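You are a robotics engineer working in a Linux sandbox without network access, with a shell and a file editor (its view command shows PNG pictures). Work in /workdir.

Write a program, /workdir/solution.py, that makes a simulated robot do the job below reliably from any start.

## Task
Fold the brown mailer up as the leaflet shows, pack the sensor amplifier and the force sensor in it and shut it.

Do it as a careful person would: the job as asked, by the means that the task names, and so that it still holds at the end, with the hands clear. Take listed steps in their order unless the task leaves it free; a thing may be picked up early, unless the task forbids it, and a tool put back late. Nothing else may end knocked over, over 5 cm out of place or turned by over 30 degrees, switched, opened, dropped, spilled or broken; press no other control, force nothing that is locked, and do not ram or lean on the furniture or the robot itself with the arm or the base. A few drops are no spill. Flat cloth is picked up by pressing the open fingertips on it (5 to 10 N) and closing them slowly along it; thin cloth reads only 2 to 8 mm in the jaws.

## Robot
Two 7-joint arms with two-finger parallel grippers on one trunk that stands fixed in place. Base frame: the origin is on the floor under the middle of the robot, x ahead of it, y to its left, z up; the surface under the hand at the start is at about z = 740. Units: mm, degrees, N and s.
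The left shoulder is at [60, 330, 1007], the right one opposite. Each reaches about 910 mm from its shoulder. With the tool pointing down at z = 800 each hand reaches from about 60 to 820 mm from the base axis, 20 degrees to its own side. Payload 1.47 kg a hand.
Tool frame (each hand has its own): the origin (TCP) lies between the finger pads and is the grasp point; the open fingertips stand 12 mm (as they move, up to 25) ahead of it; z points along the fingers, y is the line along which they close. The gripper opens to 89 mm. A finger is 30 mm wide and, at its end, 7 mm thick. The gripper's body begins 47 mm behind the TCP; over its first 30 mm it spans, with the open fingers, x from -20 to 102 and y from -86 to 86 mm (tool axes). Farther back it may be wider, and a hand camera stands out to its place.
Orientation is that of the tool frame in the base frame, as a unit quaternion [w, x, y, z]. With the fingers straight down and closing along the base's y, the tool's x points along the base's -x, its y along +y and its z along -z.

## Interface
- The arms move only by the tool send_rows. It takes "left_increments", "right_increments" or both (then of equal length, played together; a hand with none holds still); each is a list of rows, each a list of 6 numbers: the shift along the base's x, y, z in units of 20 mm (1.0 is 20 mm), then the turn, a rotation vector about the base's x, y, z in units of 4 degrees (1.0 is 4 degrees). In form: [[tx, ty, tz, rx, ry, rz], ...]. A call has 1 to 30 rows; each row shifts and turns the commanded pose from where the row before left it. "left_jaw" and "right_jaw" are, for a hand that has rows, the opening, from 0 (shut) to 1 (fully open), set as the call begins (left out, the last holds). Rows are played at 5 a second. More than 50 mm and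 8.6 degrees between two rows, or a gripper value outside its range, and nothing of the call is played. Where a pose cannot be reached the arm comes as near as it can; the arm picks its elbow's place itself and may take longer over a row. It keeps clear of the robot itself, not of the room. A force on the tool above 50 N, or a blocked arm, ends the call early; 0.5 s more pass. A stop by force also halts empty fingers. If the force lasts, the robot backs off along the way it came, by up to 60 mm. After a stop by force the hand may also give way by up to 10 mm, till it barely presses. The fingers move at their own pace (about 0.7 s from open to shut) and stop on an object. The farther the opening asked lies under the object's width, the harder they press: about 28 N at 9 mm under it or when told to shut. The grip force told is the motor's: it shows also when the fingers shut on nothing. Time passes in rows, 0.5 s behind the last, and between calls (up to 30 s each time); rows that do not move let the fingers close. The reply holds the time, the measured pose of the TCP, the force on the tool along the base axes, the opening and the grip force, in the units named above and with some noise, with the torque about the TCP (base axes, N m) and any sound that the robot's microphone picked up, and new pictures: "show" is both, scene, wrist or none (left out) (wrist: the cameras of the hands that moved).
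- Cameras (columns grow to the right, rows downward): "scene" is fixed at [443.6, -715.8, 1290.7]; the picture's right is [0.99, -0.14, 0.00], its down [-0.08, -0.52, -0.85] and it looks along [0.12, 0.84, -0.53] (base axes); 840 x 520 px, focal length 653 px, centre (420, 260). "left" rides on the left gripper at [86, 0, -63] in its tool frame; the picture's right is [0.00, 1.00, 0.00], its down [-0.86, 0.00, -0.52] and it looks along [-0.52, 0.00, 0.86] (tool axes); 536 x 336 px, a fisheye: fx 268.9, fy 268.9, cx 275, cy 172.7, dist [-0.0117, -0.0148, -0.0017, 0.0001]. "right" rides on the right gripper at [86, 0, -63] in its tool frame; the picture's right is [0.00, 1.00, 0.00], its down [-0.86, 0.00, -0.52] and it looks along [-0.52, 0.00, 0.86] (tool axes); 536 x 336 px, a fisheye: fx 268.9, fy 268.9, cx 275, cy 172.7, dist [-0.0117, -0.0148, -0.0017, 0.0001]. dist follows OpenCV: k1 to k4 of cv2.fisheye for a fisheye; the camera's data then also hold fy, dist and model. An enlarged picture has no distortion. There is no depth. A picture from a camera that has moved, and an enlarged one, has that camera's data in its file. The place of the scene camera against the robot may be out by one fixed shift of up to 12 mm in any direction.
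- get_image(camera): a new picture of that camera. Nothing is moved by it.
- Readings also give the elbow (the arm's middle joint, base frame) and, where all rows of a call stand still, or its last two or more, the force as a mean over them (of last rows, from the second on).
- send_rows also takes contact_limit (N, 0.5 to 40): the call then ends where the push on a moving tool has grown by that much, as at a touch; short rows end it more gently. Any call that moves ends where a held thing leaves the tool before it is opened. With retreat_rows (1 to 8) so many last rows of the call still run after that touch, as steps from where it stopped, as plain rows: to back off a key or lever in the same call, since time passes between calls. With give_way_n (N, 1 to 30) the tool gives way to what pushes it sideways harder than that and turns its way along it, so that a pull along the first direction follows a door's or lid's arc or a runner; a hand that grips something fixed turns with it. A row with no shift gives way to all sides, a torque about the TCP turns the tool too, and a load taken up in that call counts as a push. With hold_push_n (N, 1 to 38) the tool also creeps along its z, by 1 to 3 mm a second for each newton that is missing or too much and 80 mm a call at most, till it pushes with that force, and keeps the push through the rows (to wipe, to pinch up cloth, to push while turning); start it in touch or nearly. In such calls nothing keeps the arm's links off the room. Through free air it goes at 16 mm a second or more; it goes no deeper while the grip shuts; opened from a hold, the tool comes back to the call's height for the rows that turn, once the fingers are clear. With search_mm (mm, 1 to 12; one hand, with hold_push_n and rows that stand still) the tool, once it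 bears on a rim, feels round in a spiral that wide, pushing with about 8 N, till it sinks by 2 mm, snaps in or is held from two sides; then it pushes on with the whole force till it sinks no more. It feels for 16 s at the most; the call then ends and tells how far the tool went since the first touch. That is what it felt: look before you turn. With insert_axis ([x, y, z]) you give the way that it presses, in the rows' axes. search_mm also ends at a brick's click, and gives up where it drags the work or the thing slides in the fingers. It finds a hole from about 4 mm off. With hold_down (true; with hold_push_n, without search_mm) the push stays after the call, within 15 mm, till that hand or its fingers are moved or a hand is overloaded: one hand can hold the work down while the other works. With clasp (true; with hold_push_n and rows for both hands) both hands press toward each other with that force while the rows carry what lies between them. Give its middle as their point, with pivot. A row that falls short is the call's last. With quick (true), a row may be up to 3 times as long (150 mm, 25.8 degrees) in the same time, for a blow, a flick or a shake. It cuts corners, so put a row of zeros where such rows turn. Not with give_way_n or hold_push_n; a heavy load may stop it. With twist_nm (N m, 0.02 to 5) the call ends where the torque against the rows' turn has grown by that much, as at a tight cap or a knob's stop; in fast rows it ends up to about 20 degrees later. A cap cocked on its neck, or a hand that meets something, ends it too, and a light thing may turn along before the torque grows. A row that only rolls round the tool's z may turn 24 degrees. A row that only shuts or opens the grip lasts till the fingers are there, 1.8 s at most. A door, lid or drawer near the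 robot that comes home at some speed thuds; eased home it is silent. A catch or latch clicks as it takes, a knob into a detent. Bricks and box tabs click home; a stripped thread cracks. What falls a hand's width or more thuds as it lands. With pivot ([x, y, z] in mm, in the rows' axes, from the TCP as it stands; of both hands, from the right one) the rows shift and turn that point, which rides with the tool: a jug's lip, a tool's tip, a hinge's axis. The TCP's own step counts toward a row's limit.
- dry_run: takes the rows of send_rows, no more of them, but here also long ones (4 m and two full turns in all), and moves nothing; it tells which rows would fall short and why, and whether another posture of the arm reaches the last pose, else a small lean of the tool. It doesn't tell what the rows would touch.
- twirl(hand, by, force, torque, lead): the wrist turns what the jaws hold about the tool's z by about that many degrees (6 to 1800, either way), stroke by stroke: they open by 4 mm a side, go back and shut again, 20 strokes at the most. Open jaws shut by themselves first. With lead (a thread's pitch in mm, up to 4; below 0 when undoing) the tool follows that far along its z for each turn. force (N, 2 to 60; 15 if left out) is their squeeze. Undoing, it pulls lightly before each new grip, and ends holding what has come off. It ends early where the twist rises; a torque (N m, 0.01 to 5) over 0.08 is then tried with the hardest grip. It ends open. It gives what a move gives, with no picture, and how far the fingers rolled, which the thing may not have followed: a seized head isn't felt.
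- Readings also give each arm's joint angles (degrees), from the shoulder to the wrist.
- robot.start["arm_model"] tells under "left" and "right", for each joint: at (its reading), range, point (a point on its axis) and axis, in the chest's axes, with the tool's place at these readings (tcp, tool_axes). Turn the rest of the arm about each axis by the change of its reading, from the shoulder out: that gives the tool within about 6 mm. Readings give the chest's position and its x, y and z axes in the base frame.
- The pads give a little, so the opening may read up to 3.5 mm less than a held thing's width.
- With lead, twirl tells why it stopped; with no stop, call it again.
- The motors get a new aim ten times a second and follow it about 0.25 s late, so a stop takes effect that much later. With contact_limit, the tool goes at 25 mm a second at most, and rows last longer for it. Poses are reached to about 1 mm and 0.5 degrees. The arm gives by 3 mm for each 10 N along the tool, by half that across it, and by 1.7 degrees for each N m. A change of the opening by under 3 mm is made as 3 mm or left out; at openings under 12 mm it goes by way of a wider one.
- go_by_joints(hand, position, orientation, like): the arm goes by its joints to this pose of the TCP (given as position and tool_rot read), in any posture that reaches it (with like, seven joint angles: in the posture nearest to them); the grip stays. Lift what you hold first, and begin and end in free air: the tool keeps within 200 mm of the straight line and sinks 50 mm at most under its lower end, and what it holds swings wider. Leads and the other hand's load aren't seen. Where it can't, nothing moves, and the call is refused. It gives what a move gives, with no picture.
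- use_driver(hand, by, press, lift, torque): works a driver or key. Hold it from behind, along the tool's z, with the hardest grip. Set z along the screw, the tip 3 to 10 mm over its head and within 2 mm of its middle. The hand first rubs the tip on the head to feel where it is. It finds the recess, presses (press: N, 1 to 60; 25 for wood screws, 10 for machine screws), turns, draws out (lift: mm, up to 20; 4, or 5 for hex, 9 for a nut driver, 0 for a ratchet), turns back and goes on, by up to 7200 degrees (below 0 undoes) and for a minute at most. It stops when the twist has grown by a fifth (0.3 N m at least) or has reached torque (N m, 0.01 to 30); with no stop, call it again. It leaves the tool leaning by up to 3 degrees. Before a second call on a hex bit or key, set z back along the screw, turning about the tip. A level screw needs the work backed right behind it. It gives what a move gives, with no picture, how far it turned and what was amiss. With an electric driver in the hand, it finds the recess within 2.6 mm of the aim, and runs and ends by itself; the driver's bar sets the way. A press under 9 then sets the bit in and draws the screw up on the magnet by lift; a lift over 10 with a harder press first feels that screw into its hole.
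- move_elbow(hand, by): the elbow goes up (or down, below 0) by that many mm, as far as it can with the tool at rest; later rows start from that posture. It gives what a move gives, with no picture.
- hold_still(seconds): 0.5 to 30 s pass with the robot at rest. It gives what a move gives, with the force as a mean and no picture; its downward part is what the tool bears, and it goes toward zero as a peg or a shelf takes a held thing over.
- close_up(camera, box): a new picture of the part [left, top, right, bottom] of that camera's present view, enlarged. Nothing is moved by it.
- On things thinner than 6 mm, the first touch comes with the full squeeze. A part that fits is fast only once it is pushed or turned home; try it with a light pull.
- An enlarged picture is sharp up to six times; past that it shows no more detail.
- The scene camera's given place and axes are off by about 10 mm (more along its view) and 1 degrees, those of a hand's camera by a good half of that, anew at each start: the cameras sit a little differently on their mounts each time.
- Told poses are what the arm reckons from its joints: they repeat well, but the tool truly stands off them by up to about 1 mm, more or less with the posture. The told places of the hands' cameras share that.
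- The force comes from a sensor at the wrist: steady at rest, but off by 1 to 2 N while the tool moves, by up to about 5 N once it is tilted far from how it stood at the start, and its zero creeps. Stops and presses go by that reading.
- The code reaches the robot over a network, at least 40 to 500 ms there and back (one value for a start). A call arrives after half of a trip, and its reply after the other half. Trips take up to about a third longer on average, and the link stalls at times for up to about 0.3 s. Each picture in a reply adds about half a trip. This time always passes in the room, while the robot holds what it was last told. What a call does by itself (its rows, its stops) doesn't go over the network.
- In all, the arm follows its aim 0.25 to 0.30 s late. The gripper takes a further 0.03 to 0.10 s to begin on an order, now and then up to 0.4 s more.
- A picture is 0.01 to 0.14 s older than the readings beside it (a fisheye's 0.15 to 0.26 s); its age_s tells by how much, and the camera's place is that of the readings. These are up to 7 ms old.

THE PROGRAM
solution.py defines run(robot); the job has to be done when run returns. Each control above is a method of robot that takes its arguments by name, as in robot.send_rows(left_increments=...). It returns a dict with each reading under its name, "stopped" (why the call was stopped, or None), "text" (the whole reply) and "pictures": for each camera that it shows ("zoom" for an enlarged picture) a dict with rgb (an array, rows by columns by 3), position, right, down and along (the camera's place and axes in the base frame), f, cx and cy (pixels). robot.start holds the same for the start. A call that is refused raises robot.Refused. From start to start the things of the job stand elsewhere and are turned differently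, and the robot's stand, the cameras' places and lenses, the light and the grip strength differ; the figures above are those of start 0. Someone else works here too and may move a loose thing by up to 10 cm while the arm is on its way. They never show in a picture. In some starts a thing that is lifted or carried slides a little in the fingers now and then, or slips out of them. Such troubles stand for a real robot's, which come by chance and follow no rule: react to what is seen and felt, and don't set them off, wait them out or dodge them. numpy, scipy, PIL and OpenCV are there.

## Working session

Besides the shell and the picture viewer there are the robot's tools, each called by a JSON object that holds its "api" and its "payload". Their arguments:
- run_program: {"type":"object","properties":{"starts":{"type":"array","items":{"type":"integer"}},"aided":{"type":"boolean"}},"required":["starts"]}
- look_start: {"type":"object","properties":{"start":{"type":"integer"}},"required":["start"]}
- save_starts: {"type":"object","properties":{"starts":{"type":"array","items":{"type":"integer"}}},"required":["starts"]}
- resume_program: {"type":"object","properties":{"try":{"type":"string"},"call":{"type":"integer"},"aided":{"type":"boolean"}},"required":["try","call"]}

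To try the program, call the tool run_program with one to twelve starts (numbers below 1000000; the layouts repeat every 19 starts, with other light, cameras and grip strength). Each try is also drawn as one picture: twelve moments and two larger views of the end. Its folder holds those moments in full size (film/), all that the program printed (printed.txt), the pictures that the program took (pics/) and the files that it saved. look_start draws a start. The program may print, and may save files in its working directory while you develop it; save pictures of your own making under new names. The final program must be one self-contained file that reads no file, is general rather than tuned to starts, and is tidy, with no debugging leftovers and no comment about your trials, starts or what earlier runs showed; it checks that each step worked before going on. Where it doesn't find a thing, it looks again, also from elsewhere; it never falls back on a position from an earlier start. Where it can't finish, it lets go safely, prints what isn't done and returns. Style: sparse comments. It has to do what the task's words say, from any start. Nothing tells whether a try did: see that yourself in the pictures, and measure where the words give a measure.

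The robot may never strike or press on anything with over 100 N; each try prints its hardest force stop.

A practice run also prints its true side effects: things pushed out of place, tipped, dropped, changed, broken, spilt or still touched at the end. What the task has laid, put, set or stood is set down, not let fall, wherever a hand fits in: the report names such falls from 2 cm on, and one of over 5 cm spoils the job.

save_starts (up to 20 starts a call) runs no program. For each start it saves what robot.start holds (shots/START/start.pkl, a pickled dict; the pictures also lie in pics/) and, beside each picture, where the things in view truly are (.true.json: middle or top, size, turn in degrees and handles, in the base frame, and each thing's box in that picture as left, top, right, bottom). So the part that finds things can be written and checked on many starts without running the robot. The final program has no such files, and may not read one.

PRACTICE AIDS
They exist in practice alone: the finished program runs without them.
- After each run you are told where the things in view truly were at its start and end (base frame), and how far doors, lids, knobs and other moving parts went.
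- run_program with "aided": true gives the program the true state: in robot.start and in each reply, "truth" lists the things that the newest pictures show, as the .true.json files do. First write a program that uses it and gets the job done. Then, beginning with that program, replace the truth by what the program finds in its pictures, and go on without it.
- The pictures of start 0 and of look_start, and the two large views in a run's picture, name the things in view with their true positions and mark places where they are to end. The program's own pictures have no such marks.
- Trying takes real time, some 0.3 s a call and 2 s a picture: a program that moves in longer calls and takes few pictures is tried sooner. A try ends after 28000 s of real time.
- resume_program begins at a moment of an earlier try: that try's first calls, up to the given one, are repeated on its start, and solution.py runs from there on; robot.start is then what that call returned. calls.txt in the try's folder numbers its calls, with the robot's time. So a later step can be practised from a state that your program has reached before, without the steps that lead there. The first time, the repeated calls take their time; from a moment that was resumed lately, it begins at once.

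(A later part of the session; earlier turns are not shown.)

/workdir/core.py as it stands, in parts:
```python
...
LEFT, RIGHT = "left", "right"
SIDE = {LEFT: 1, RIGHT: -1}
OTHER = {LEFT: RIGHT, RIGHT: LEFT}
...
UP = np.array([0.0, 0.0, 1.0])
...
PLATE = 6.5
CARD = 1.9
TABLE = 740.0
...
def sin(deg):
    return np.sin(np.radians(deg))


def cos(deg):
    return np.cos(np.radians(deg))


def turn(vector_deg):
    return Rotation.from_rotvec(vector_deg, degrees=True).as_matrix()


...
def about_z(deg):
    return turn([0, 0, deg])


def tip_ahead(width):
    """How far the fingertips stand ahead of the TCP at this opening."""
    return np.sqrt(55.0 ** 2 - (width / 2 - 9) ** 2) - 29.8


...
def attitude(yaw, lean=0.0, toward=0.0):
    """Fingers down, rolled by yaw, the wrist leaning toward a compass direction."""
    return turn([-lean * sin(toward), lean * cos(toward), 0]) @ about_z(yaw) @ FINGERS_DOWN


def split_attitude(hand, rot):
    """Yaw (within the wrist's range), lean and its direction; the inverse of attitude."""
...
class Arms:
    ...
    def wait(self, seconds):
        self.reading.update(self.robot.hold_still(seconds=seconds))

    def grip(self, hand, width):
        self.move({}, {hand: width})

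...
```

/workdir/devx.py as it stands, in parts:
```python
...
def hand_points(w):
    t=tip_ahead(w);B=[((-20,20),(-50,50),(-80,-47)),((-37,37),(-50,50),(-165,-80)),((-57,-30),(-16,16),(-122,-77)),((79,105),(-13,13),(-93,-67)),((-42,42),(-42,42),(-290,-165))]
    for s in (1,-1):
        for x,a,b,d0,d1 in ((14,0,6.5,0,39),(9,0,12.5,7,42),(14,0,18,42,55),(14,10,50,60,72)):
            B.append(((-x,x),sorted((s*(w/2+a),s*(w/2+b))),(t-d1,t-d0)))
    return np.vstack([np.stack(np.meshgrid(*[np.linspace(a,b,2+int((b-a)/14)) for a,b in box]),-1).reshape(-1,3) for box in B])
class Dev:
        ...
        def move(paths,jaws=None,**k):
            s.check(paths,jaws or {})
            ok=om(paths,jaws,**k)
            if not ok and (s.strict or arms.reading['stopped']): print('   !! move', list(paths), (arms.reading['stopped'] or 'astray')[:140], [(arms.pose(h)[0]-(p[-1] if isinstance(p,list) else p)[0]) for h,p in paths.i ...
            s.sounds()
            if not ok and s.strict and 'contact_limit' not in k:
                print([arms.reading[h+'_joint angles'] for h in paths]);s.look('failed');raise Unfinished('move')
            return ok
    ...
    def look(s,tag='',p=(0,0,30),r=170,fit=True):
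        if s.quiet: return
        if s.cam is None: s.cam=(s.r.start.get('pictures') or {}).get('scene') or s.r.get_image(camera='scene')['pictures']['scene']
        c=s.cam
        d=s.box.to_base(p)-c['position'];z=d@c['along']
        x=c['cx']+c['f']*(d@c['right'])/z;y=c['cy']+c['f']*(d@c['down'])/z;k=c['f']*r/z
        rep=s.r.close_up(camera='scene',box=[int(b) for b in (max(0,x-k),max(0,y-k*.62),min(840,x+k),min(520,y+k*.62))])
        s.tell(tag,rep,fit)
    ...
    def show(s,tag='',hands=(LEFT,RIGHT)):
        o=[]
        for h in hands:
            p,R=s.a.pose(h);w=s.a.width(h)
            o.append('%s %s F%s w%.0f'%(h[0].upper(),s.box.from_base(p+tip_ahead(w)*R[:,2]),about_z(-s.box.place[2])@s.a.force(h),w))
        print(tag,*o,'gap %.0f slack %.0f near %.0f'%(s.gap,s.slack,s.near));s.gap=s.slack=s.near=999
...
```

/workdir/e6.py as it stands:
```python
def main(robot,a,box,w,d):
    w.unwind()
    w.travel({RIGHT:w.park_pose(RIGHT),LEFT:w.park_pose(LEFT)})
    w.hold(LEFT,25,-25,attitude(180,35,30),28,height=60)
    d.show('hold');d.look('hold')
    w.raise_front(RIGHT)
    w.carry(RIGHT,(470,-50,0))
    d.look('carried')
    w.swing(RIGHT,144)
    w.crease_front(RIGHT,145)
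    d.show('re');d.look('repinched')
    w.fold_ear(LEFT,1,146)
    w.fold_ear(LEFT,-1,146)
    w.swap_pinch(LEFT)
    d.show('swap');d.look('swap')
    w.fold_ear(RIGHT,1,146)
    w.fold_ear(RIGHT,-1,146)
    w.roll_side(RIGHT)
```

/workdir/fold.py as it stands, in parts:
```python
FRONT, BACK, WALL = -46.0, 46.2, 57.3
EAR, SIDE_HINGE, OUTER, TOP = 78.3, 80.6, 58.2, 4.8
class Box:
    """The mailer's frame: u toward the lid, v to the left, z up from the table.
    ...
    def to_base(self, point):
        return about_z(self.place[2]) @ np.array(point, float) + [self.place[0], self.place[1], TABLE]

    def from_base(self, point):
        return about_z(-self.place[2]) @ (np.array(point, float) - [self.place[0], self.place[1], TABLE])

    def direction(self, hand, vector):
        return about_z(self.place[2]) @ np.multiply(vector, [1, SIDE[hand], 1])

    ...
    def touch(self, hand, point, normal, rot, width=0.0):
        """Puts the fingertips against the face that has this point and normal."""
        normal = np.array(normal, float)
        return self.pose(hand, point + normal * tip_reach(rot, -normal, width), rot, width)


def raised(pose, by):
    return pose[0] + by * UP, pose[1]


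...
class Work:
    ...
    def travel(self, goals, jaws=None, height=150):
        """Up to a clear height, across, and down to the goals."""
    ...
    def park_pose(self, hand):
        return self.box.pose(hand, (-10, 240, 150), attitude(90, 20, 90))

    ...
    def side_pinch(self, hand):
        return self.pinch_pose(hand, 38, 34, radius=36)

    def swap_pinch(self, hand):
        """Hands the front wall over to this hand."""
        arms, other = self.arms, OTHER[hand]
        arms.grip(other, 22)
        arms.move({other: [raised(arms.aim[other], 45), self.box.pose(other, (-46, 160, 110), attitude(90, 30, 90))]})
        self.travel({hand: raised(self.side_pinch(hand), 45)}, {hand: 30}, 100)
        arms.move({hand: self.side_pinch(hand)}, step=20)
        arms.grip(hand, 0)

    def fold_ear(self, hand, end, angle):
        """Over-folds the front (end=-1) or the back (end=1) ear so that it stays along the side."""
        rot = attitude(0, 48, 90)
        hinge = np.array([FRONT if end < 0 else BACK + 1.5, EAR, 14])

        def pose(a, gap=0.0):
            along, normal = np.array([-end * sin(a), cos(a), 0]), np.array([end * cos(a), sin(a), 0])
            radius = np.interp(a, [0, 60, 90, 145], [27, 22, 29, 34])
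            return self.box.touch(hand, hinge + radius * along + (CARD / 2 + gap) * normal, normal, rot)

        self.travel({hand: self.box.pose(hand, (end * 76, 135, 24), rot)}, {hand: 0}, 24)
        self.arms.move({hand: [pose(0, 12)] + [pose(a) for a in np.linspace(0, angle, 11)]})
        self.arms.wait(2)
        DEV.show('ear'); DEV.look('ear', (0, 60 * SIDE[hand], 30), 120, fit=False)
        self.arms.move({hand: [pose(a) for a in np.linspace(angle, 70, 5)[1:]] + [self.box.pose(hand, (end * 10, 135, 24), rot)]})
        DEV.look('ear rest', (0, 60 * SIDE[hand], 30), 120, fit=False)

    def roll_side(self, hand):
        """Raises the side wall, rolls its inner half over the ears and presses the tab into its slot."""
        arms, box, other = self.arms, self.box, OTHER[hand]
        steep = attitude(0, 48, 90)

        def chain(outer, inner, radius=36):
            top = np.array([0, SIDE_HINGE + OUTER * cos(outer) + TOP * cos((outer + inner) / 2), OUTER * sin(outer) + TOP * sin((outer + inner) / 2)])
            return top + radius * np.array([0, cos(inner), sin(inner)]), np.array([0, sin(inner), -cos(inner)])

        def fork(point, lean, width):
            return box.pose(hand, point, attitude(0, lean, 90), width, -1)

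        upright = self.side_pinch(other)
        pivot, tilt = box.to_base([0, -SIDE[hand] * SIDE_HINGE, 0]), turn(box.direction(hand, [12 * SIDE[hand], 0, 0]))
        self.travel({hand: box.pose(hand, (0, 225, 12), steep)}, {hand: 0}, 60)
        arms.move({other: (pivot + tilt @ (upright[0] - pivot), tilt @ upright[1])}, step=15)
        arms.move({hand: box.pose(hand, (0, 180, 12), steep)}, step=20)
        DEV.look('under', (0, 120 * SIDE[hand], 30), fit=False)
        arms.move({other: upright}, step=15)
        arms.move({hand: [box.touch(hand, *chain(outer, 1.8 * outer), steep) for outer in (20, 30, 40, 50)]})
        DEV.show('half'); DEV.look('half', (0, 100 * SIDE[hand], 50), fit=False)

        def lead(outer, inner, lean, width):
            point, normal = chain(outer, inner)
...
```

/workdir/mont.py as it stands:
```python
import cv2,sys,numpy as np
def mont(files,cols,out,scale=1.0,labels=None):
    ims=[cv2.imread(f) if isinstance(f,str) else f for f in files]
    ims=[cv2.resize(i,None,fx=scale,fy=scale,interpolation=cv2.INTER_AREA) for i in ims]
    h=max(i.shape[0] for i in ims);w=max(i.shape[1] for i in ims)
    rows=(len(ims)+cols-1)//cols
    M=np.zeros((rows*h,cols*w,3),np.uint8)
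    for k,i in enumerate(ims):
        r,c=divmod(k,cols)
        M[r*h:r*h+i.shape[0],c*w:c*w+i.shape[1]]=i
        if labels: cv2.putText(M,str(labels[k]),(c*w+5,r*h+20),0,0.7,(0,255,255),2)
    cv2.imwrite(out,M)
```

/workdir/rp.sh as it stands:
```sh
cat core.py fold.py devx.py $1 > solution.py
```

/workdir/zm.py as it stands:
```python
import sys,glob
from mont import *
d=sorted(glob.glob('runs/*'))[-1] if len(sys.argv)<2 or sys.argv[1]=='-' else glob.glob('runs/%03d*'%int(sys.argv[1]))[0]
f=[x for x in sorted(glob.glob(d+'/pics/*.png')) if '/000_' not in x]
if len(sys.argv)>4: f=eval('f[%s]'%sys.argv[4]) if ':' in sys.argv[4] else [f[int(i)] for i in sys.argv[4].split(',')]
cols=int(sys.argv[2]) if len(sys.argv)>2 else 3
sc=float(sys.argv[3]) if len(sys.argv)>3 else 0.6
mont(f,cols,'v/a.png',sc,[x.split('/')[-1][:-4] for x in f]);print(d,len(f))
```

```bash
cd /workdir
cat > model.py <<'E'
import numpy as np,cv2
from scipy.spatial import cKDTree
from scipy.spatial.transform import Rotation as Ro
src=open('core.py').read()+open('fold.py').read()+open('devx.py').read()
exec(src)
EARP=[(48.2,78.3),(48.2,116.2),(51.4,120),(85.8,120),(100.8,95),(101.8,78.3)]
WING=[(106.3,72.4),(107,80),(109.5,89),(114.5,97.3),(120.7,105),(130.6,113),(143,121),(170.7,121),(188,72.4)]
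def rect(a,b,c,d): return [(a,c),(b,c),(b,d),(a,d)]
P={'base':(None,None,None,rect(-46,46.2,-80.6,80.6)),
 'front':('base',(-46,0),(0,1),rect(-103.3,-46,-78.3,78.3)),
 'back':('base',(46.2,0),(0,-1),rect(46.2,104.2,-78.3,78.3)),
 'lid':('back',(104.2,0),(0,-1),rect(104.2,194,-72.4,72.4)),
 'tuck':('lid',(194,0),(0,-1),[(194,-68.3),(224,-68.3),(239,-61),(246,-45),(246,45),(239,61),(224,68.3),(194,68.3)])}
for n,s in(('L',1),('R',-1)):
    m=lambda p:[(u,s*v) for u,v in p]
    P[n+'fe']=('front',(0,s*78.3),(s,0),m([(-u,v) for u,v in EARP]))
    P[n+'be']=('back',(0,s*78.3),(s,0),m(EARP))
    P[n+'wing']=('lid',(0,s*72.4),(s,0),m(WING))
    P[n+'outer']=('base',(0,s*80.6),(s,0),m(rect(-46.5,46.5,80.6,138.8)))
    P[n+'top']=(n+'outer',(0,s*138.8),(s,0),m(rect(-43.5,43.5,138.8,143.6)))
    P[n+'inner']=(n+'top',(0,s*143.6),(s,0),m([(-43.3,143.6),(43.3,143.6),(40.5,200.4),(-40.5,200.4)]))
def frame(n,A):
    par,p,ax,_=P[n]
    if par is None: T=np.eye(4);T[2,3]=.95;return T
    R=turn(np.array([*ax,0.])*A.get(n,0));p=np.array([*p,0.]);T=np.eye(4);T[:3,:3]=R;T[:3,3]=p-R@p
    return frame(par,A)@T
def sample(poly,st=2.):
    poly=np.array(poly,float);lo,hi=poly.min(0),poly.max(0)
    g=np.stack(np.meshgrid(np.arange(lo[0],hi[0],st),np.arange(lo[1],hi[1],st)),-1).reshape(-1,2)
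    g=g[[cv2.pointPolygonTest(poly.astype('f4'),tuple(map(float,q)),False)>=0 for q in g]]
    e=np.vstack([np.linspace(a,b,2+int(np.linalg.norm(a-b)/1)) for a,b in zip(poly,np.roll(poly,1,0))])
    g=np.vstack([g,e]);return np.c_[g,0*g[:,0]]
S={n:sample(P[n][3]) for n in P}
def cloud(n,A):
    T=frame(n,A);return S[n]@T[:3,:3].T+T[:3,3]
def pt(n,A,u,v,z=0):
    T=frame(n,A);return T[:3,:3]@[u,v,z]+T[:3,3]
def hand_boxes(w):
    t=tip_ahead(w);B={'body0':((-20,20),(-50,50),(-80,-47)),'body':((-37,37),(-50,50),(-165,-80)),'backbox':((-57,-30),(-16,16),(-122,-77)),'cam':((79,105),(-13,13),(-93,-67)),'stalk':((37,85),(-5,5),(-125,-75)),'wrist':((-42,42),(-42,42),(-290,-165))}
    for s in (1,-1):
        for nm,(x,a,b,d0,d1) in zip(('plate','ridge','link','knuckle'),((15,0,6.5,0,39),(9,0,12.5,7,42),(14,0,18,42,55),(14,10,50,60,72))):
            B[nm+'+-'[s<0]]=((-x,x),sorted((s*(w/2+a),s*(w/2+b))),(t-d1,t-d0))
    return B
BOX=Box()
def dist(pose,w,A,names,skip=()):
    """signed distance of panels' surfaces to the hand's boxes"""
    o={}
    for n in names:
        q=(cloud(n,A)+[0,0,TABLE]-pose[0])@pose[1];best=(999,'')
        for k,b in hand_boxes(w).items():
            if k in skip: continue
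            b=np.array(b,float);d=np.abs(q-b.mean(1))-np.ptp(b,axis=1)/2
            s=(np.linalg.norm(np.maximum(d,0),axis=1)+np.minimum(d.max(1),0)).min()-.95
            best=min(best,(round(s,1),k))
        o[n]=best
    return o
def low(pose,w):
    return round((hand_points(w)@pose[1].T+pose[0])[:,2].min()-TABLE,1)
def rep(tag,pose,w,A,names,skip=()):
    print(tag,' '.join('%s %.0f(%s)'%(n,*v) for n,v in dist(pose,w,A,names,skip).items()),'low',low(pose,w))
E
cat > t1.py <<'E'
from model import *
for back in(72,82):
  for rot,z in((attitude(90,60,90),20),(attitude(90,60,105),20),(attitude(0,60,90),30)):
    print(back,split_attitude(LEFT,rot))
    for a in(0,30,60,90,120,146):
        A={'back':back,'front':90,'Lbe':a}
        T=frame('Lbe',A);radius=np.interp(a,[0,60,90,145],[27,24,29,34])
        n=-T[:3,2]
        p0=pt('Lbe',A,46.2+z-1,78.3+radius,-.95)
        pose=BOX.touch(LEFT,p0,n,rot)
        rep('  %d %s'%(a,BOX.from_base(pose[0]+24.4*pose[1][:,2])),pose,0,A,['Lbe','Lwing','lid','back','Lfe'])
E
python3 t1.py
```

```text
72 (np.float64(90.0), np.float64(59.999999999999986), np.float64(90.0))
  0 [ 63.7 105.4  15.3] Lbe -5(ridge+) Lwing 26(cam) lid 37(plate+) back 19(plate+) Lfe 68(knuckle+) low 3.1
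  30 [ 50.8 107.   19.5] Lbe -0(plate+) Lwing 30(plate-) lid 36(plate-) back 20(plate-) Lfe 59(knuckle+) low 7.3
  60 [ 37.9 100.5  23.7] Lbe -0(plate+) Lwing 31(plate-) lid 34(plate-) back 18(plate-) Lfe 47(knuckle+) low 11.5
  90 [24.5 85.8 28. ] Lbe -1(plate+) Lwing 20(body0) lid 34(ridge-) back 22(ridge-) Lfe 31(knuckle+) low 15.9
  120 [22.2 69.3 28.8] Lbe -0(plate-) Lwing 6(body0) lid 31(ridge-) back 17(ridge-) Lfe 20(knuckle+) low 16.6
  146 [28.6 54.  26.7] Lbe -0(ridge-) Lwing -4(body0) lid 20(link-) back 10(ridge-) Lfe 24(knuckle+) low 14.5
72 (np.float64(90.0), np.float64(59.99999999999999), np.float64(105.00000000000001))
  0 [ 65.9 105.3  14.5] Lbe -6(ridge+) Lwing 32(plate-) lid 37(plate-) back 18(plate+) Lfe 52(knuckle+) low 1.3
  30 [ 52.5 108.1  18.9] Lbe -0(ridge+) Lwing 31(plate-) lid 36(plate-) back 21(plate-) Lfe 43(knuckle+) low 5.7
  60 [ 38.7 102.   23.4] Lbe -0(plate+) Lwing 32(plate-) lid 35(plate-) back 21(plate-) Lfe 30(knuckle+) low 10.2
  90 [24.5 87.1 28. ] Lbe -1(plate+) Lwing 25(knuckle-) lid 37(ridge-) back 24(plate-) Lfe 14(knuckle+) low 14.8
  120 [22.9 68.1 28.5] Lbe -0(plate-) Lwing 16(knuckle-) lid 34(ridge-) back 18(ridge-) Lfe 6(knuckle+) low 15.3
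  146 [29.8 53.1 26.3] Lbe 0(plate-) Lwing 4(knuckle-) lid 28(ridge-) back 11(ridge-) Lfe 10(knuckle+) low 13.1
72 (np.float64(0.0), np.float64(59.999999999999986), np.float64(90.0))
  0 [ 72.8 105.4  22.8] Lbe -1(plate-) Lwing 10(knuckle-) lid 37(ridge-) back 23(plate-) Lfe 70(cam) low 9.5
  30 [ 56.4 108.6  28.1] Lbe 0(plate-) Lwing 16(knuckle-) lid 38(ridge-) back 26(plate-) Lfe 74(cam) low 14.8
  60 [40.6 99.8 33.3] Lbe -1(plate-) Lwing 23(ridge-) lid 30(plate-) back 18(plate-) Lfe 69(cam) low 20.0
  90 [27.6 82.6 37.5] Lbe 0(plate-) Lwing 25(plate-) lid 25(plate-) back 14(plate+) Lfe 57(cam) low 24.2
  120 [24.7 70.4 38.5] Lbe -1(plate-) Lwing 25(plate-) lid 25(plate-) back 15(plate+) Lfe 48(cam) low 25.1
  146 [27.4 57.1 37.6] Lbe -0(plate-) Lwing 15(backbox) lid 21(plate-) back 12(plate+) Lfe 38(cam) low 24.3
82 (np.float64(90.0), np.float64(59.999999999999986), np.float64(90.0))
  0 [ 58.4 105.4  18.4] Lbe -6(ridge+) Lwing 24(cam) lid 36(plate+) back 19(plate+) Lfe 64(knuckle+) low 6.3
  30 [ 45.9 106.1  20.2] Lbe -1(ridge+) Lwing 26(cam) lid 35(plate-) back 19(plate-) Lfe 55(knuckle+) low 8.0
  60 [33.6 99.6 21.9] Lbe -0(plate+) Lwing 27(cam) lid 33(plate-) back 17(plate-) Lfe 43(knuckle+) low 9.8
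  90 [20.1 85.8 23.8] Lbe -1(plate-) Lwing 24(body0) lid 34(plate-) back 19(ridge-) Lfe 26(knuckle+) low 11.7
  120 [17.2 70.3 24.2] Lbe -0(plate-) Lwing 11(body0) lid 30(ridge-) back 18(ridge-) Lfe 15(knuckle+) low 12.1
  146 [23.  54.9 23.4] Lbe -0(ridge-) Lwing -0(body0) lid 17(link-) back 12(ridge-) Lfe 18(knuckle+) low 11.3
82 (np.float64(90.0), np.float64(59.99999999999999), np.float64(105.00000000000001))
  0 [ 61.2 105.3  18.1] Lbe -7(ridge+) Lwing 29(cam) lid 37(plate+) back 18(plate+) Lfe 48(knuckle+) low 4.9
  30 [ 47.9 107.2  19.9] Lbe -1(ridge+) Lwing 30(plate-) lid 36(plate-) back 20(plate+) Lfe 39(knuckle+) low 6.7
  60 [ 34.5 101.3  21.8] Lbe -0(plate+) Lwing 31(plate-) lid 34(plate-) back 19(plate-) Lfe 26(knuckle+) low 8.6
  90 [20.1 87.1 23.8] Lbe -1(plate+) Lwing 23(knuckle-) lid 36(ridge-) back 24(ridge-) Lfe 10(knuckle+) low 10.6
  120 [17.9 69.1 24.1] Lbe -0(plate-) Lwing 10(knuckle-) lid 33(ridge-) back 19(ridge-) Lfe 1(knuckle+) low 11.0
  146 [24.5 53.9 23.2] Lbe -0(plate-) Lwing -2(knuckle-) lid 25(link-) back 12(ridge-) Lfe 5(body0) low 10.0
82 (np.float64(0.0), np.float64(59.999999999999986), np.float64(90.0))
  0 [ 67.9 105.4  27.2] Lbe 0(plate-) Lwing 10(knuckle-) lid 36(ridge-) back 23(plate-) Lfe 72(cam) low 13.9
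  30 [ 51.2 108.3  29.6] Lbe -0(plate-) Lwing 13(knuckle-) lid 38(ridge-) back 26(plate-) Lfe 75(cam) low 16.2
  60 [35.  99.6 31.8] Lbe -1(plate-) Lwing 12(knuckle-) lid 30(ridge-) back 17(plate-) Lfe 65(plate+) low 18.5
  90 [21.5 82.6 33.7] Lbe 0(plate-) Lwing 18(body0) lid 26(plate-) back 14(plate+) Lfe 52(plate+) low 20.4
  120 [18.1 71.  34.2] Lbe -0(plate-) Lwing 18(body) lid 24(plate-) back 16(plate+) Lfe 48(cam) low 20.9
  146 [20.1 57.8 33.9] Lbe -0(plate-) Lwing 7(body) lid 20(plate-) back 14(plate+) Lfe 38(cam) low 20.6
```

```bash
cd /workdir && python3 - <<'E'
s=open('fold.py').read()
i=s.index('    def fold_ear(');s=s[:i]+'''    def fold_ear(self, hand, end, angle):
        """Over-folds the front (end=-1) or the back (end=1) ear so that it stays along the side."""
        rot = attitude(0, 60, 90)
        wall = turn([0, 0 if end < 0 else 12, 0])

        def pose(a, gap=0.0):
            along, normal = np.array([-end * sin(a), cos(a), 0]), np.array([end * cos(a), sin(a), 0])
            radius = np.interp(a, [0, 60, 90, 145], [27, 24, 29, 34])
            height = 25 if end < 0 else np.interp(a, [0, 90], [27, 22])
            point = wall @ (height * UP + radius * along + (CARD / 2 + gap) * normal) + [end * BACK, EAR, 0]
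            return self.box.touch(hand, point, wall @ normal, rot)

        self.travel({hand: self.box.pose(hand, (end * 80, 135, 27), rot)}, {hand: 0}, 27)
        self.arms.move({hand: [pose(0, 12)] + [pose(a) for a in np.linspace(0, angle, 11)]})
        self.arms.wait(3)
        DEV.show('ear'); DEV.look('ear', (0, 60 * SIDE[hand], 30), 120, fit=False)
        self.arms.move({hand: [pose(a) for a in np.linspace(angle, 70, 5)[1:]] + [self.box.pose(hand, (end * 10, 135, 27), rot)]})

    def roll_side(self, hand):
        """Raises the side wall, rolls its inner half over the ears and presses the tab into its slot."""
        arms, box, other = self.arms, self.box, OTHER[hand]
        steep = attitude(0, 48, 90)

        def chain(outer, inner, radius=36):
            top = np.array([0, SIDE_HINGE + OUTER * cos(outer) + TOP * cos((outer + inner) / 2), OUTER * sin(outer) + TOP * sin((outer + inner) / 2)])
            return top + radius * np.array([0, cos(inner), sin(inner)]), np.array([0, sin(inner), -cos(inner)])

        def fork(point, lean, width, finger=-1):
            return box.pose(hand, point, turn([0, -10, 0]) @ attitude(0, lean, 90), width, finger)

        upright = self.side_pinch(other)
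        pivot, tilt = box.to_base([0, -SIDE[hand] * SIDE_HINGE, 0]), turn(box.direction(hand, [12 * SIDE[hand], 0, 0]))
        self.travel({hand: box.pose(hand, (0, 225, 12), steep)}, {hand: 0}, 60)
        arms.move({other: (pivot + tilt @ (upright[0] - pivot), tilt @ upright[1])}, step=15)
        arms.move({hand: box.pose(hand, (0, 180, 12), steep)}, step=20)
        arms.move({other: upright}, step=15)
        arms.move({hand: [box.touch(hand, *chain(outer, 1.8 * outer), steep) for outer in (20, 30, 40, 50)]})
        DEV.show('half'); DEV.look('half', (0, 100 * SIDE[hand], 50), fit=False)

        def lead(outer, inner, lean, width):
            point, normal = chain(outer, inner)
            return fork(point + normal + [0, PLATE * abs(normal[1]), 0], lean, width)

        arms.move({hand: lead(50, 90, 45, 28)}, {hand: 28})
        arms.move({hand: lead(50, 90, 45, 56)}, {hand: 56})
        arms.move({hand: [lead(62, 112, 42, 56), lead(74, 135, 38, 56), lead(84, 158, 32, 56), fork((0, 38, 61), 25, 56)]}, step=20)
        DEV.show('over'); DEV.look('over', (0, 70 * SIDE[hand], 50), 120, fit=False)
        for v, z, lean, width in ((37, 46, 16, 51), (42, 30, 8, 43), (50, 18, 2, 33), (58, 11, 0, 24)):
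            arms.move({hand: fork((0, v, z), lean, width)}, {hand: width}, step=10)
            DEV.show('in'); DEV.look('in', (0, 70 * SIDE[hand], 40), 120, fit=False)
        arms.move({hand: fork((0, 77, 12), 0, 6, 0)}, {hand: 0})
        arms.wait(0.5)
        DEV.show('shut'); DEV.look('shut', (0, 70 * SIDE[hand], 40), 120, fit=False)
        arms.grip(hand, 20)
        arms.move({hand: fork((0, 78.2, 12), 0, 6, 0)}, {hand: 0})
        DEV.show('again')
        arms.grip(hand, 20)
        arms.move({hand: [raised(arms.aim[hand], 60), box.pose(hand, (-30, 130, 100), attitude(30, 15, 135))]})
        DEV.look('open', (0, 70 * SIDE[hand], 40), 120, fit=False)

    def transfer(self, hand, spot, goal, size, floor):
        """Picks up the thing at spot (x, y, direction of its long axis) and sets it down at goal."""
        arms = self.arms

        def pose(place, height, width):
            rot = about_z(place[2]) @ attitude(0, 12, 180)
            return np.array([place[0], place[1], TABLE + height]) - (tip_ahead(width) - 4) * rot[:, 2], rot

        self.travel({hand: pose(spot, 45, size)}, {hand: size + 24}, 130)
        arms.move({hand: pose(spot, 12, size)}, step=15)
        arms.grip(hand, 0)
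        DEV.show('grasp')
        self.travel({hand: pose(goal, 80, size)}, height=120)
        DEV.show('above')
        arms.move({hand: pose(goal, floor + 17, size)}, step=15)
        arms.move({hand: pose(goal, floor + 9, size)}, step=4, contact_limit=4)
        DEV.show('set')
        arms.grip(hand, size + 5)
        arms.move({hand: raised(arms.aim[hand], 80)}, step=20)
        DEV.look('packed')


'''
open('fold.py','w').write(s)
s=open('e6.py').read()
s+='''
    w.swap_pinch(RIGHT)
    w.roll_side(LEFT)
    t=d.T['force sensor'];print(t)
    w.transfer(RIGHT,(*t['centre'][:2],0),(*box.to_base((2,-28,0))[:2],0),50,CARD) if 0 else None
'''
s=s[:s.index("    t=d.T")]+'''    t=d.T['sensor amplifier'];print(t)
    w.transfer(LEFT,(*t['centre'][:2],(t['yaw']+30)%180-30),(*box.to_base((5,31,0))[:2],0),42,CARD)
    w.swap_pinch(LEFT)
    t=d.T['force sensor'];print(t)
    w.transfer(RIGHT,(*t['centre'][:2],0),(*box.to_base((2,-28,0))[:2],0),50,CARD)
'''
open('e6.py','w').write(s)
E
sh rp.sh e6.py; python3 mock.py 11 | cut -c1-200 | tail -42; python3 -c "
import json
for t in json.load(open('shots/11/pics/000_scene.true.json'))['things']:
    if 'sensor' in t['name']: print(t)"
```

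```text
hold L [ 24.7 -25.   13.3] F[-1. -0.  0.] w0 R [ -10.  -244.1  161.4] F[-1. -0.  0.] w89 gap 999 slack 31 near 440
up L [ 24.7 -25.   13.3] F[-1. -0.  0.] w0 R [-81.5 -40.   23.9] F[-1. -0.  0.] w40 gap 52 slack 269 near 389
up L [ 24.7 -25.   13.3] F[-1. -0.  0.] w0 R [-37.3 -40.   43.8] F[-1. -0.  0.] w40 gap 20 slack 269 near 383
pinch L [-10. 240. 150.] F[-1. -0.  0.] w0 R [-46.  -40.   30.9] F[-1. -0.  0.] w0 gap 17 slack 31 near 444
hold L [171.7 100.   14.3] F[-1.  0.  0.] w0 R [-46.  -40.   30.9] F[-1.  0.  0.] w0 gap 999 slack 107 near 424
swing L [171.7 100.   14.3] F[-1.  0.  0.] w0 R [130.4 -40.   83. ] F[-1.  0.  0.] w0 gap 22 slack 28 near 430
down L [176.9 160.  107.2] F[-1.  0.  0.] w0 R [-46.  -40.   30.9] F[-1.  0.  0.] w0 gap 30 slack 43 near 424
front L [ 14.7 125.   14.6] F[-1.  0.  0.] w0 R [ 1.6 20.  31.1] F[-1.  0.  0.] w20 gap 15 slack 110 near 400
re L [ 14.7 125.   40.6] F[-1.  0.  0.] w0 R [-46. -38.  37.] F[-1.  0.  0.] w0 gap 18 slack 237 near 400
ear L [21.5 57.5 27.7] F[-1.  0.  0.] w0 R [-46. -38.  37.] F[-1.  0.  0.] w0 gap 94 slack 209 near 485
ear L [-15.1  58.3  25. ] F[-1.  0.  0.] w0 R [-46. -38.  37.] F[-1.  0.  0.] w0 gap 83 slack 259 near 390
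swap L [-46.  38.  37.] F[-1.  0.  0.] w0 R [ -46.  -159.6  109.4] F[-1.  0.  0.] w22 gap 93 slack 294 near 424
ear L [-46.  38.  37.] F[-1.  0.  0.] w0 R [ 21.5 -57.5  27.7] F[-1.  0.  0.] w0 gap 94 slack 207 near 424
ear L [-46.  38.  37.] F[-1.  0.  0.] w0 R [-15.1 -58.3  25. ] F[-1.  0.  0.] w0 gap 83 slack 261 near 390
half L [-46.  38.  37.] F[-1.  0.  0.] w0 R [  -0.  -124.    85.1] F[-1.  0.  0.] w0 gap 93 slack 274 near 424
over L [-46.  38.  37.] F[-1.  0.  0.] w0 R [  2.1 -63.4  49.3] F[-1.  0.  0.] w56 gap 38 slack 319 near 430
in L [-46.  38.  37.] F[-1.  0.  0.] w0 R [  1.2 -61.5  39.1] F[-1.  0.  0.] w51 gap 42 slack 320 near 426
in L [-46.  38.  37.] F[-1.  0.  0.] w0 R [  0.5 -63.3  27.1] F[-1.  0.  0.] w43 gap 36 slack 309 near 424
in L [-46.  38.  37.] F[-1.  0.  0.] w0 R [  0.1 -66.5  17.4] F[-1.  0.  0.] w33 gap 25 slack 299 near 423
in L [-46.  38.  37.] F[-1.  0.  0.] w0 R [ -0. -70.  11.] F[-1.  0.  0.] w24 gap 23 slack 296 near 423
shut L [-46.  38.  37.] F[-1.  0.  0.] w0 R [ -0.1 -77.   12.4] F[-1.  0.  0.] w0 gap 30 slack 299 near 423
again L [-46.  38.  37.] F[-1.  0.  0.] w0 R [ -0.1 -78.2  12.4] F[-1.  0.  0.] w0 gap 31 slack 300 near 423
half L [  0.  124.   85.1] F[-1.  0.  0.] w0 R [-46. -38.  37.] F[-1.  0.  0.] w0 gap 30 slack 295 near 390
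over L [ 2.1 63.4 49.3] F[-1.  0.  0.] w56 R [-46. -38.  37.] F[-1.  0.  0.] w0 gap 38 slack 290 near 430
in L [ 1.2 61.5 39.1] F[-1.  0.  0.] w51 R [-46. -38.  37.] F[-1.  0.  0.] w0 gap 42 slack 273 near 426
in L [ 0.5 63.3 27.1] F[-1.  0.  0.] w43 R [-46. -38.  37.] F[-1.  0.  0.] w0 gap 36 slack 255 near 424
in L [ 0.1 66.5 17.4] F[-1.  0.  0.] w33 R [-46. -38.  37.] F[-1.  0.  0.] w0 gap 25 slack 242 near 423
in L [ 0. 70. 11.] F[-1.  0.  0.] w24 R [-46. -38.  37.] F[-1.  0.  0.] w0 gap 23 slack 238 near 423
shut L [-0.1 77.  12.4] F[-1.  0.  0.] w0 R [-46. -38.  37.] F[-1.  0.  0.] w0 gap 30 slack 243 near 423
again L [-0.1 78.2 12.4] F[-1.  0.  0.] w0 R [-46. -38.  37.] F[-1.  0.  0.] w0 gap 31 slack 243 near 423
{'name': 'sensor amplifier', 'centre': [613.0, 186.0, 748.0], 'size': [70.0, 42.0, 17.0], 'yaw': 150.0, 'tilt': 0, 'foot_top_z': [740.0, 757.0], 'box': [377, 250, 429, 284]}
grasp L [143.8 235.5   7.5] F[-1.  0.  0.] w0 R [-46. -38.  37.] F[-1.  0.  0.] w0 gap 30 slack 187 near 390
above L [ 6.  31.  75.5] F[-1.  0.  0.] w0 R [-46. -38.  37.] F[-1.  0.  0.] w0 gap 3 slack 189 near 420
set L [ 6.  31.   6.4] F[-1.  0.  0.] w0 R [-46. -38.  37.] F[-1.  0.  0.] w0 gap 1 slack 213 near 420
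{'name': 'force sensor', 'centre': [622.0, -273.0, 749.0], 'size': [50.0, 50.0, 18.0], 'yaw': -30.0, 'tilt': 0, 'foot_top_z': [740.0, 758.0], 'box': [684, 361, 730, 399]}
grasp L [-46.  38.  37.] F[-1.  0.  0.] w0 R [ 153.2 -223.     6.5] F[-1.  0.  0.] w0 gap 2 slack 195 near 420
above L [-46.  38.  37.] F[-1.  0.  0.] w0 R [  3.2 -28.   74.5] F[-1.  0.  0.] w0 gap 1 slack 197 near 417
set L [-46.  38.  37.] F[-1.  0.  0.] w0 R [  3.2 -28.    5.4] F[-1.  0.  0.] w0 gap 1 slack 277 near 417
117 calls 546 rows
{'name': 'sensor amplifier', 'centre': [613.0, 186.0, 748.0], 'size': [70.0, 42.0, 17.0], 'yaw': 150.0, 'tilt': 0, 'foot_top_z': [740.0, 757.0], 'box': [377, 250, 429, 284]}
{'name': 'force sensor', 'centre': [622.0, -273.0, 749.0], 'size': [50.0, 50.0, 18.0], 'yaw': -30.0, 'tilt': 0, 'foot_top_z': [740.0, 758.0], 'box': [684, 361, 730, 399]}
```

```bash
cd /workdir && python3 - <<'E'
s=open('fold.py').read()
a=s.index('    def swap_pinch(');b=s.index('    def fold_ear(')
s=s[:a]+'''    def unpinch(self, hand):
        self.arms.grip(hand, 22)
        self.arms.move({hand: [raised(self.arms.aim[hand], 45), self.box.pose(hand, (-46, 160, 110), attitude(90, 30, 90))]})

    def swap_pinch(self, hand):
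        """Hands the front wall over to this hand."""
        self.unpinch(OTHER[hand])
        self.travel({hand: raised(self.side_pinch(hand), 45)}, {hand: 30}, 100)
        self.arms.move({hand: self.side_pinch(hand)}, step=20)
        self.arms.grip(hand, 0)

'''+s[b:]
open('fold.py','w').write(s)
s=open('e6.py').read()
s=s[:s.index("    t=d.T")]+'''    w.unpinch(RIGHT);w.travel({RIGHT:w.park_pose(RIGHT)});d.look('walls')
    t=d.T['sensor amplifier']
    w.transfer(LEFT,(*t['centre'][:2],(t['yaw']+30)%180-30),(*box.to_base((5,31,0))[:2],0),42,CARD)
    w.travel({LEFT:w.park_pose(LEFT)})
    t=d.T['force sensor']
    w.transfer(RIGHT,(*t['centre'][:2],0),(*box.to_base((2,-28,0))[:2],0),50,CARD)
    w.travel({RIGHT:w.park_pose(RIGHT)});d.look('end')
'''
open('e6.py','w').write(s)
E
sh rp.sh e6.py; python3 mock.py 11 | cut -c1-200 | tail -7
```

```text
grasp L [143.8 235.5   7.5] F[-1.  0.  0.] w0 R [ -10.  -239.8  149.3] F[-1.  0.  0.] w22 gap 30 slack 187 near 390
above L [ 6.  31.  75.5] F[-1.  0.  0.] w0 R [ -10.  -239.8  149.3] F[-1.  0.  0.] w22 gap 999 slack 189 near 420
set L [ 6.  31.   6.4] F[-1.  0.  0.] w0 R [ -10.  -239.8  149.3] F[-1.  0.  0.] w22 gap 999 slack 213 near 420
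grasp L [-10.  240.4 151.1] F[-1.  0.  0.] w47 R [ 153.2 -223.     6.5] F[-1.  0.  0.] w0 gap 999 slack 193 near 420
above L [-10.  240.4 151.1] F[-1.  0.  0.] w47 R [  3.2 -28.   74.5] F[-1.  0.  0.] w0 gap 999 slack 197 near 417
set L [-10.  240.4 151.1] F[-1.  0.  0.] w47 R [  3.2 -28.    5.4] F[-1.  0.  0.] w0 gap 999 slack 277 near 417
117 calls 564 rows
```

{"api": "run_program", "payload": {"starts": [11], "aided": true}}

```text
start 11: the program ran to its end; ended at 115 s after 59 calls; force stops 0; side effects: mailer front is still touched; mailer back is still touched; mailer left back ear is still touched; mailer right dust is still touched; picture: runs/026_start11/film.png
truly, at the start (base frame, mm): brown mailer middle [491.0, -58.0, 741.0], turned -91.0 degrees; sensor amplifier middle [613.0, 186.0, 748.0], turned 150.0 degrees; brown mailer inside top [495.0, -58.0, 742.0], turned -91.0 degrees; force sensor middle [622.0, -273.0, 749.0], turned -30.0 degrees; brown mailer right inner wall middle [488.0, -230.0, 741.0], turned to -0.0 degrees (shut 90.0, open 0.0); brown mailer right wall top middle [489.0, -199.0, 741.0], turned to -0.0 degrees (shut 90.0, open 0.0); brown mailer right back ear middle [563.0, -158.0, 741.0], turned to 0.0 degrees (shut 90.0, open 0.0); holder base middle [578.0, 550.0, 806.0], turned -90.0 degrees; brown mailer right lid wing middle [639.0, -154.0, 741.0], turned to 0.0 degrees (shut 90.0, open 0.0); brown mailer right outer wall middle [489.0, -168.0, 741.0], turned to -0.0 degrees (shut 90.0, open 0.0); brown mailer right front ear middle [416.0, -155.0, 741.0], turned to -0.0 degrees (shut 90.0, open 0.0); brown mailer back wall middle [566.0, -59.0, 741.0], turned to -0.0 degrees (shut 90.0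, open 0.0); brown mailer lid middle [640.0, -61.0, 741.0], turned to -0.0 degrees (shut 90.0, open 0.0); brown mailer tuck flap middle [711.0, -62.0, 741.0], turned to -0.0 degrees (shut 90.0, open 0.0); red bridge middle [528.0, 380.0, 745.0], turned -75.0 degrees; brown mailer front wall middle [416.0, -57.0, 741.0], turned to 0.0 degrees (shut 90.0, open 0.0)
truly, at the end (base frame, mm): brown mailer middle [461.0, -56.0, 743.0], turned -88.0 degrees; sensor amplifier middle [613.0, 186.0, 748.0], turned 150.0 degrees; brown mailer inside top [465.0, -56.0, 744.0], turned -88.0 degrees; brown mailer left back ear middle [487.0, 41.0, 769.0], turned to 20.3 degrees (shut 90.0, open 0.0); brown mailer right front ear middle [420.0, -157.0, 767.0], turned to -1.1 degrees (shut 90.0, open 0.0); brown mailer front wall middle [417.0, -59.0, 772.0], turned to 94.4 degrees (shut 90.0, open 0.0); brown mailer left outer wall middle [457.0, 53.0, 743.0], turned to -6.7 degrees (shut 90.0, open 0.0); brown mailer left lid wing middle [474.0, 35.0, 845.0], turned to 0.0 degrees (shut 90.0, open 0.0); brown mailer left wall top middle [456.0, 85.0, 741.0], turned to 5.5 degrees (shut 90.0, open 0.0); brown mailer right lid wing middle [481.0, -152.0, 839.0], turned to -2.2 degrees (shut 90.0, open 0.0); brown mailer lid middle [477.0, -59.0, 841.0], turned to -11.0 degrees (shut 90.0, open 0.0); brown mailer right outer wall middle [465.0, -166.0, 741.0], turned to 1.8 degrees (shut 90.0, open 0.0); brown mailer left front ear middle [414.0, 39.0, 773.0], turned to -1.1 degrees (shut 90.0, open 0.0); brown mailer right back ear middle [501.0, -154.0, 766.0], turned to -0.4 degrees (shut 90.0, open 0.0); brown mailer back wall middle [496.0, -56.0, 770.0], turned to 111.9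 degrees (shut 90.0, open 0.0); brown mailer left inner wall middle [455.0, 115.0, 741.0], turned to 0.2 degrees (shut 90.0, open 0.0)
truly, parts that move: brown mailer right inner wall turns from 90 (shut) to 0 (open) degrees: -0 at the start, -0 to -0 on the way, -0 at the end; brown mailer right wall top turns from 90 (shut) to 0 (open) degrees: -0 at the start, -0 to 0.1 on the way, 0.1 at the end; brown mailer right back ear turns from 90 (shut) to 0 (open) degrees: 0 at the start, -0.4 to 0.4 on the way, -0.4 at the end; brown mailer right lid wing turns from 90 (shut) to 0 (open) degrees: 0 at the start, -2.2 to 0.3 on the way, -2.2 at the end; brown mailer right outer wall turns from 90 (shut) to 0 (open) degrees: -0 at the start, -2.1 to 1.8 on the way, 1.8 at the end; brown mailer right front ear turns from 90 (shut) to 0 (open) degrees: -0 at the start, -4.4 to -0 on the way, -1.1 at the end; brown mailer back wall turns from 90 (shut) to 0 (open) degrees: -0 at the start, -0 to 111.9 on the way, 111.9 at the end; brown mailer lid turns from 90 (shut) to 0 (open) degrees: -0 at the start, -11 to 0.3 on the way, -11 at the end
hold L [ 27.8 -27.1   8.9] F[-2.2  2.1 25.4] w0 R [ -10.7 -244.3  161.9] F[ 0.5  0.  -0.3] w89 gap 999 slack 29 near 440
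hold |  | d [ 1.7 -1.5 -0. ] 
up L [ 26.7 -25.8   8.9] F[-1.3  2.5 26.5] w0 R [-77.5 -40.5  22.5] F[-6.9 -0.3  1. ] w41 gap 46 slack 269 near 391
up | front 21 | d [ 0.2 -0.4  0.1] 
up L [ 26.9 -25.6   8.9] F[-1.6  2.3 27.9] w0 R [-29.7 -39.9  43.9] F[-1.1 -0.5  0. ] w40 gap 14 slack 263 near 391
up | front 85 | d [ 1.  -0.2  0.1] 
pinch L [-10.3 240.3 149.8] F[-0.1 -0.  -0.3] w0 R [-44.3 -40.3  31.4] F[ 0.1 -0.2  0.6] w2 gap 20 slack 28 near 447
pinch | front 90 | d [ 2.  -0.4 -0. ] 
carried | front 90 | d [-0.  0.  0.] 
hold L [173.6  99.8  11.5] F[-3.9  1.7 18.7] w0 R [-45.6 -39.8  31.9] F[2.2 1.1 0.7] w2 gap 999 slack 106 near 424
swing L [174.7  99.9  11.4] F[-2.   1.  19.7] w0 R [131.5 -41.2  86.7] F[ 1.  -2.6  4.4] w2 gap 27 slack 28 near 430
swing | Louter -2 Router -2 front -32 | d [105.3  -1.2   0.2] tilt 142
down L [174.8 161.3  89.4] F[ 0.   0.1 -0.1] w0 R [-45.7 -39.   31.5] F[-0.5 -0.9  3.4] w2 gap 36 slack 43 near 424
down | back 72 front 90 | d [-0.   0.9  0. ] 
front L [ 16.2 124.6  11.8] F[-2.9  0.6 25.2] w0 R [ 1.2 20.2 32. ] F[-0.5  0.5  3.1] w20 gap 14 slack 114 near 400
front | Lfe -4 Ltop 3 Rfe -4 back 72 front 142 | d [ 1.  -1.9 -0. ] 
front rest | Ltop 3 back 72 front 84 | d [0. 0. 0.] 
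re L [ 11.3 128.8  24.7] F[ 0.2  0.  -0.1] w0 R [-45.6 -37.8  36.5] F[ 0.7 -0.5  0.3] w2 gap 16 slack 237 near 401
repinched | back 71 front 90 | d [0. 0. 0.] 
   !! move ['left'] astray [array([16.7, 15.2,  4.5])] []
[[-55.2, 82.1, 66.7, 128.0, -41.4, 15.2, -154.9]]
failed | Lbe 20 Louter -7 Ltop 6 Router 2 Rwing -2 back 112 front 94 lid -11 | d [-10.   -5.4   2. ] tilt 2
UNFINISHED move
```

```bash
cd /workdir; python3 zm.py 26 2 0.8 -2:; tail -5 runs/026*/calls.txt
```

```text
runs/026_start11 2
55 107.3 s send_rows
56 107.5 s close_up
57 111.3 s send_rows
58 114.5 s send_rows
59 114.6 s close_up
```

View /workdir/v/a.png

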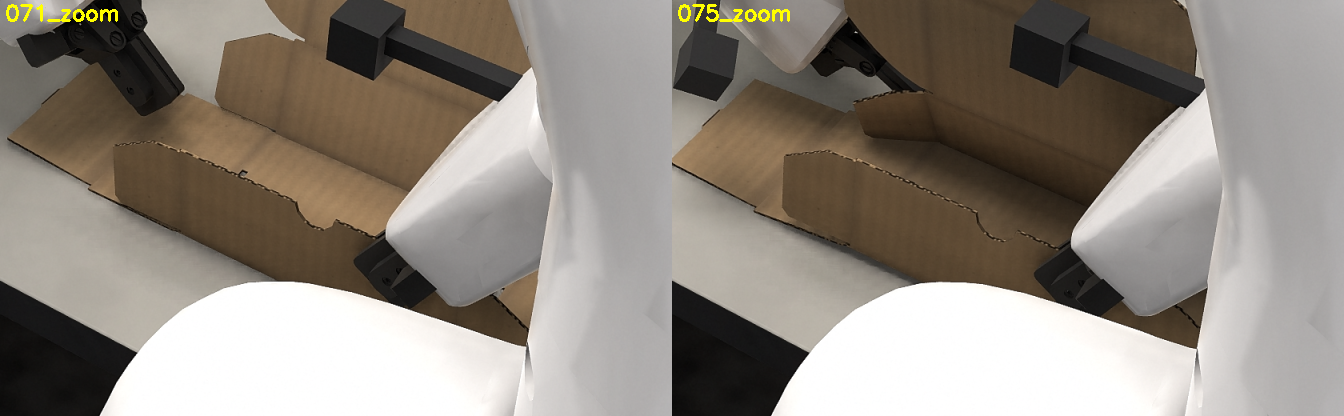

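```bash
cd /workdir && cat > t1.py <<'E'
from model import *
def path(a,end=1,gap=0.):
    along, normal = np.array([-end * sin(a), cos(a), 0]), np.array([end * cos(a), sin(a), 0])
    radius = np.interp(a, [0, 30, 60, 90, 145], [33, 31, 27, 30, 34])
    toward = 90 - end*np.interp(a,[0,45,145],[15,0,-6])
    rot=about_z(toward-90)@attitude(0,56,90)
    return BOX.touch(LEFT,np.array([end*47.5,EAR,14])+radius*along+(CARD/2+gap)*normal,normal,rot)
for back in(72,90):
    for a,g in((0,12),(0,0),(15,0),(30,0),(45,0),(60,0),(90,0),(120,0),(146,0)):
        A={'back':back,'front':90,'Lbe':a}
        pose=path(a,1,g)
        rep('%d %d %s'%(back,a,BOX.from_base(pose[0]+24.4*pose[1][:,2])),pose,0,A,['Lbe','Lwing','lid','Lfe'])
for a in(0,30,60,90,120,146):
    rep('front %d'%a,path(a,-1),0,{'back':75,'front':90,'Lbe':80,'Lfe':a},['Lfe','Lbe','front'])
E
python3 t1.py
```

```text
72 0 [ 76.1 111.3  14. ] Lbe 7(plate-) Lwing 12(knuckle-) lid 47(ridge-) Lfe 98(cam) low 6.1
72 0 [ 64.1 111.3  14. ] Lbe -3(plate-) Lwing 9(knuckle-) lid 45(ridge-) Lfe 94(plate-) low 6.1
72 15 [ 54.5 113.4  14. ] Lbe -3(plate-) Lwing 12(knuckle-) lid 46(ridge-) Lfe 84(plate-) low 6.1
72 30 [ 44.8 112.6  14. ] Lbe -2(plate-) Lwing 19(knuckle-) lid 47(ridge-) Lfe 75(plate-) low 6.1
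72 45 [ 36.4 108.3  14. ] Lbe -2(plate-) Lwing 26(knuckle-) lid 47(ridge-) Lfe 66(cam) low 6.1
72 60 [ 29.6 101.3  14. ] Lbe -2(plate-) Lwing 29(body0) lid 46(ridge-) Lfe 59(cam) low 6.1
72 90 [17.5 83.5 14. ] Lbe 0(plate-) Lwing 36(body) lid 46(plate-) Lfe 46(plate+) low 6.1
72 120 [14.7 70.8 14. ] Lbe 1(plate-) Lwing 31(backbox) lid 44(link-) Lfe 38(body0) low 6.1
72 146 [16.8 58.  14. ] Lbe 3(plate-) Lwing 22(backbox) lid 37(link-) Lfe 29(stalk) low 6.1
90 0 [ 76.1 111.3  14. ] Lbe 14(plate-) Lwing 27(knuckle-) lid 54(ridge-) Lfe 98(cam) low 6.1
90 0 [ 64.1 111.3  14. ] Lbe 2(plate-) Lwing 19(knuckle-) lid 50(ridge-) Lfe 94(plate-) low 6.1
90 15 [ 54.5 113.4  14. ] Lbe 1(plate-) Lwing 17(knuckle-) lid 50(ridge-) Lfe 84(plate-) low 6.1
90 30 [ 44.8 112.6  14. ] Lbe 1(plate-) Lwing 15(knuckle-) lid 48(ridge-) Lfe 75(plate-) low 6.1
90 45 [ 36.4 108.3  14. ] Lbe 0(plate-) Lwing 11(knuckle-) lid 45(ridge-) Lfe 66(cam) low 6.1
90 60 [ 29.6 101.3  14. ] Lbe 0(plate-) Lwing 6(knuckle-) lid 41(ridge-) Lfe 59(cam) low 6.1
90 90 [17.5 83.5 14. ] Lbe 0(plate-) Lwing 9(body0) lid 36(knuckle-) Lfe 46(plate+) low 6.1
90 120 [14.7 70.8 14. ] Lbe -1(plate-) Lwing 10(body) lid 28(knuckle-) Lfe 38(body0) low 6.1
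90 146 [16.8 58.  14. ] Lbe -1(plate-) Lwing -2(body) lid 19(knuckle-) Lfe 29(stalk) low 6.1
front 0 Lfe 2(plate-) Lbe 61(plate-) front 32(plate-) low 6.1
front 30 Lfe 1(plate-) Lbe 44(plate-) front 29(plate-) low 6.1
front 60 Lfe 0(plate-) Lbe 25(plate-) front 19(plate-) low 6.1
front 90 Lfe -0(plate-) Lbe 9(plate+) front 13(plate-) low 6.1
front 120 Lfe -1(plate-) Lbe 5(plate+) front 15(plate-) low 6.1
front 146 Lfe -1(plate-) Lbe 8(plate+) front 13(plate-) low 6.1
```

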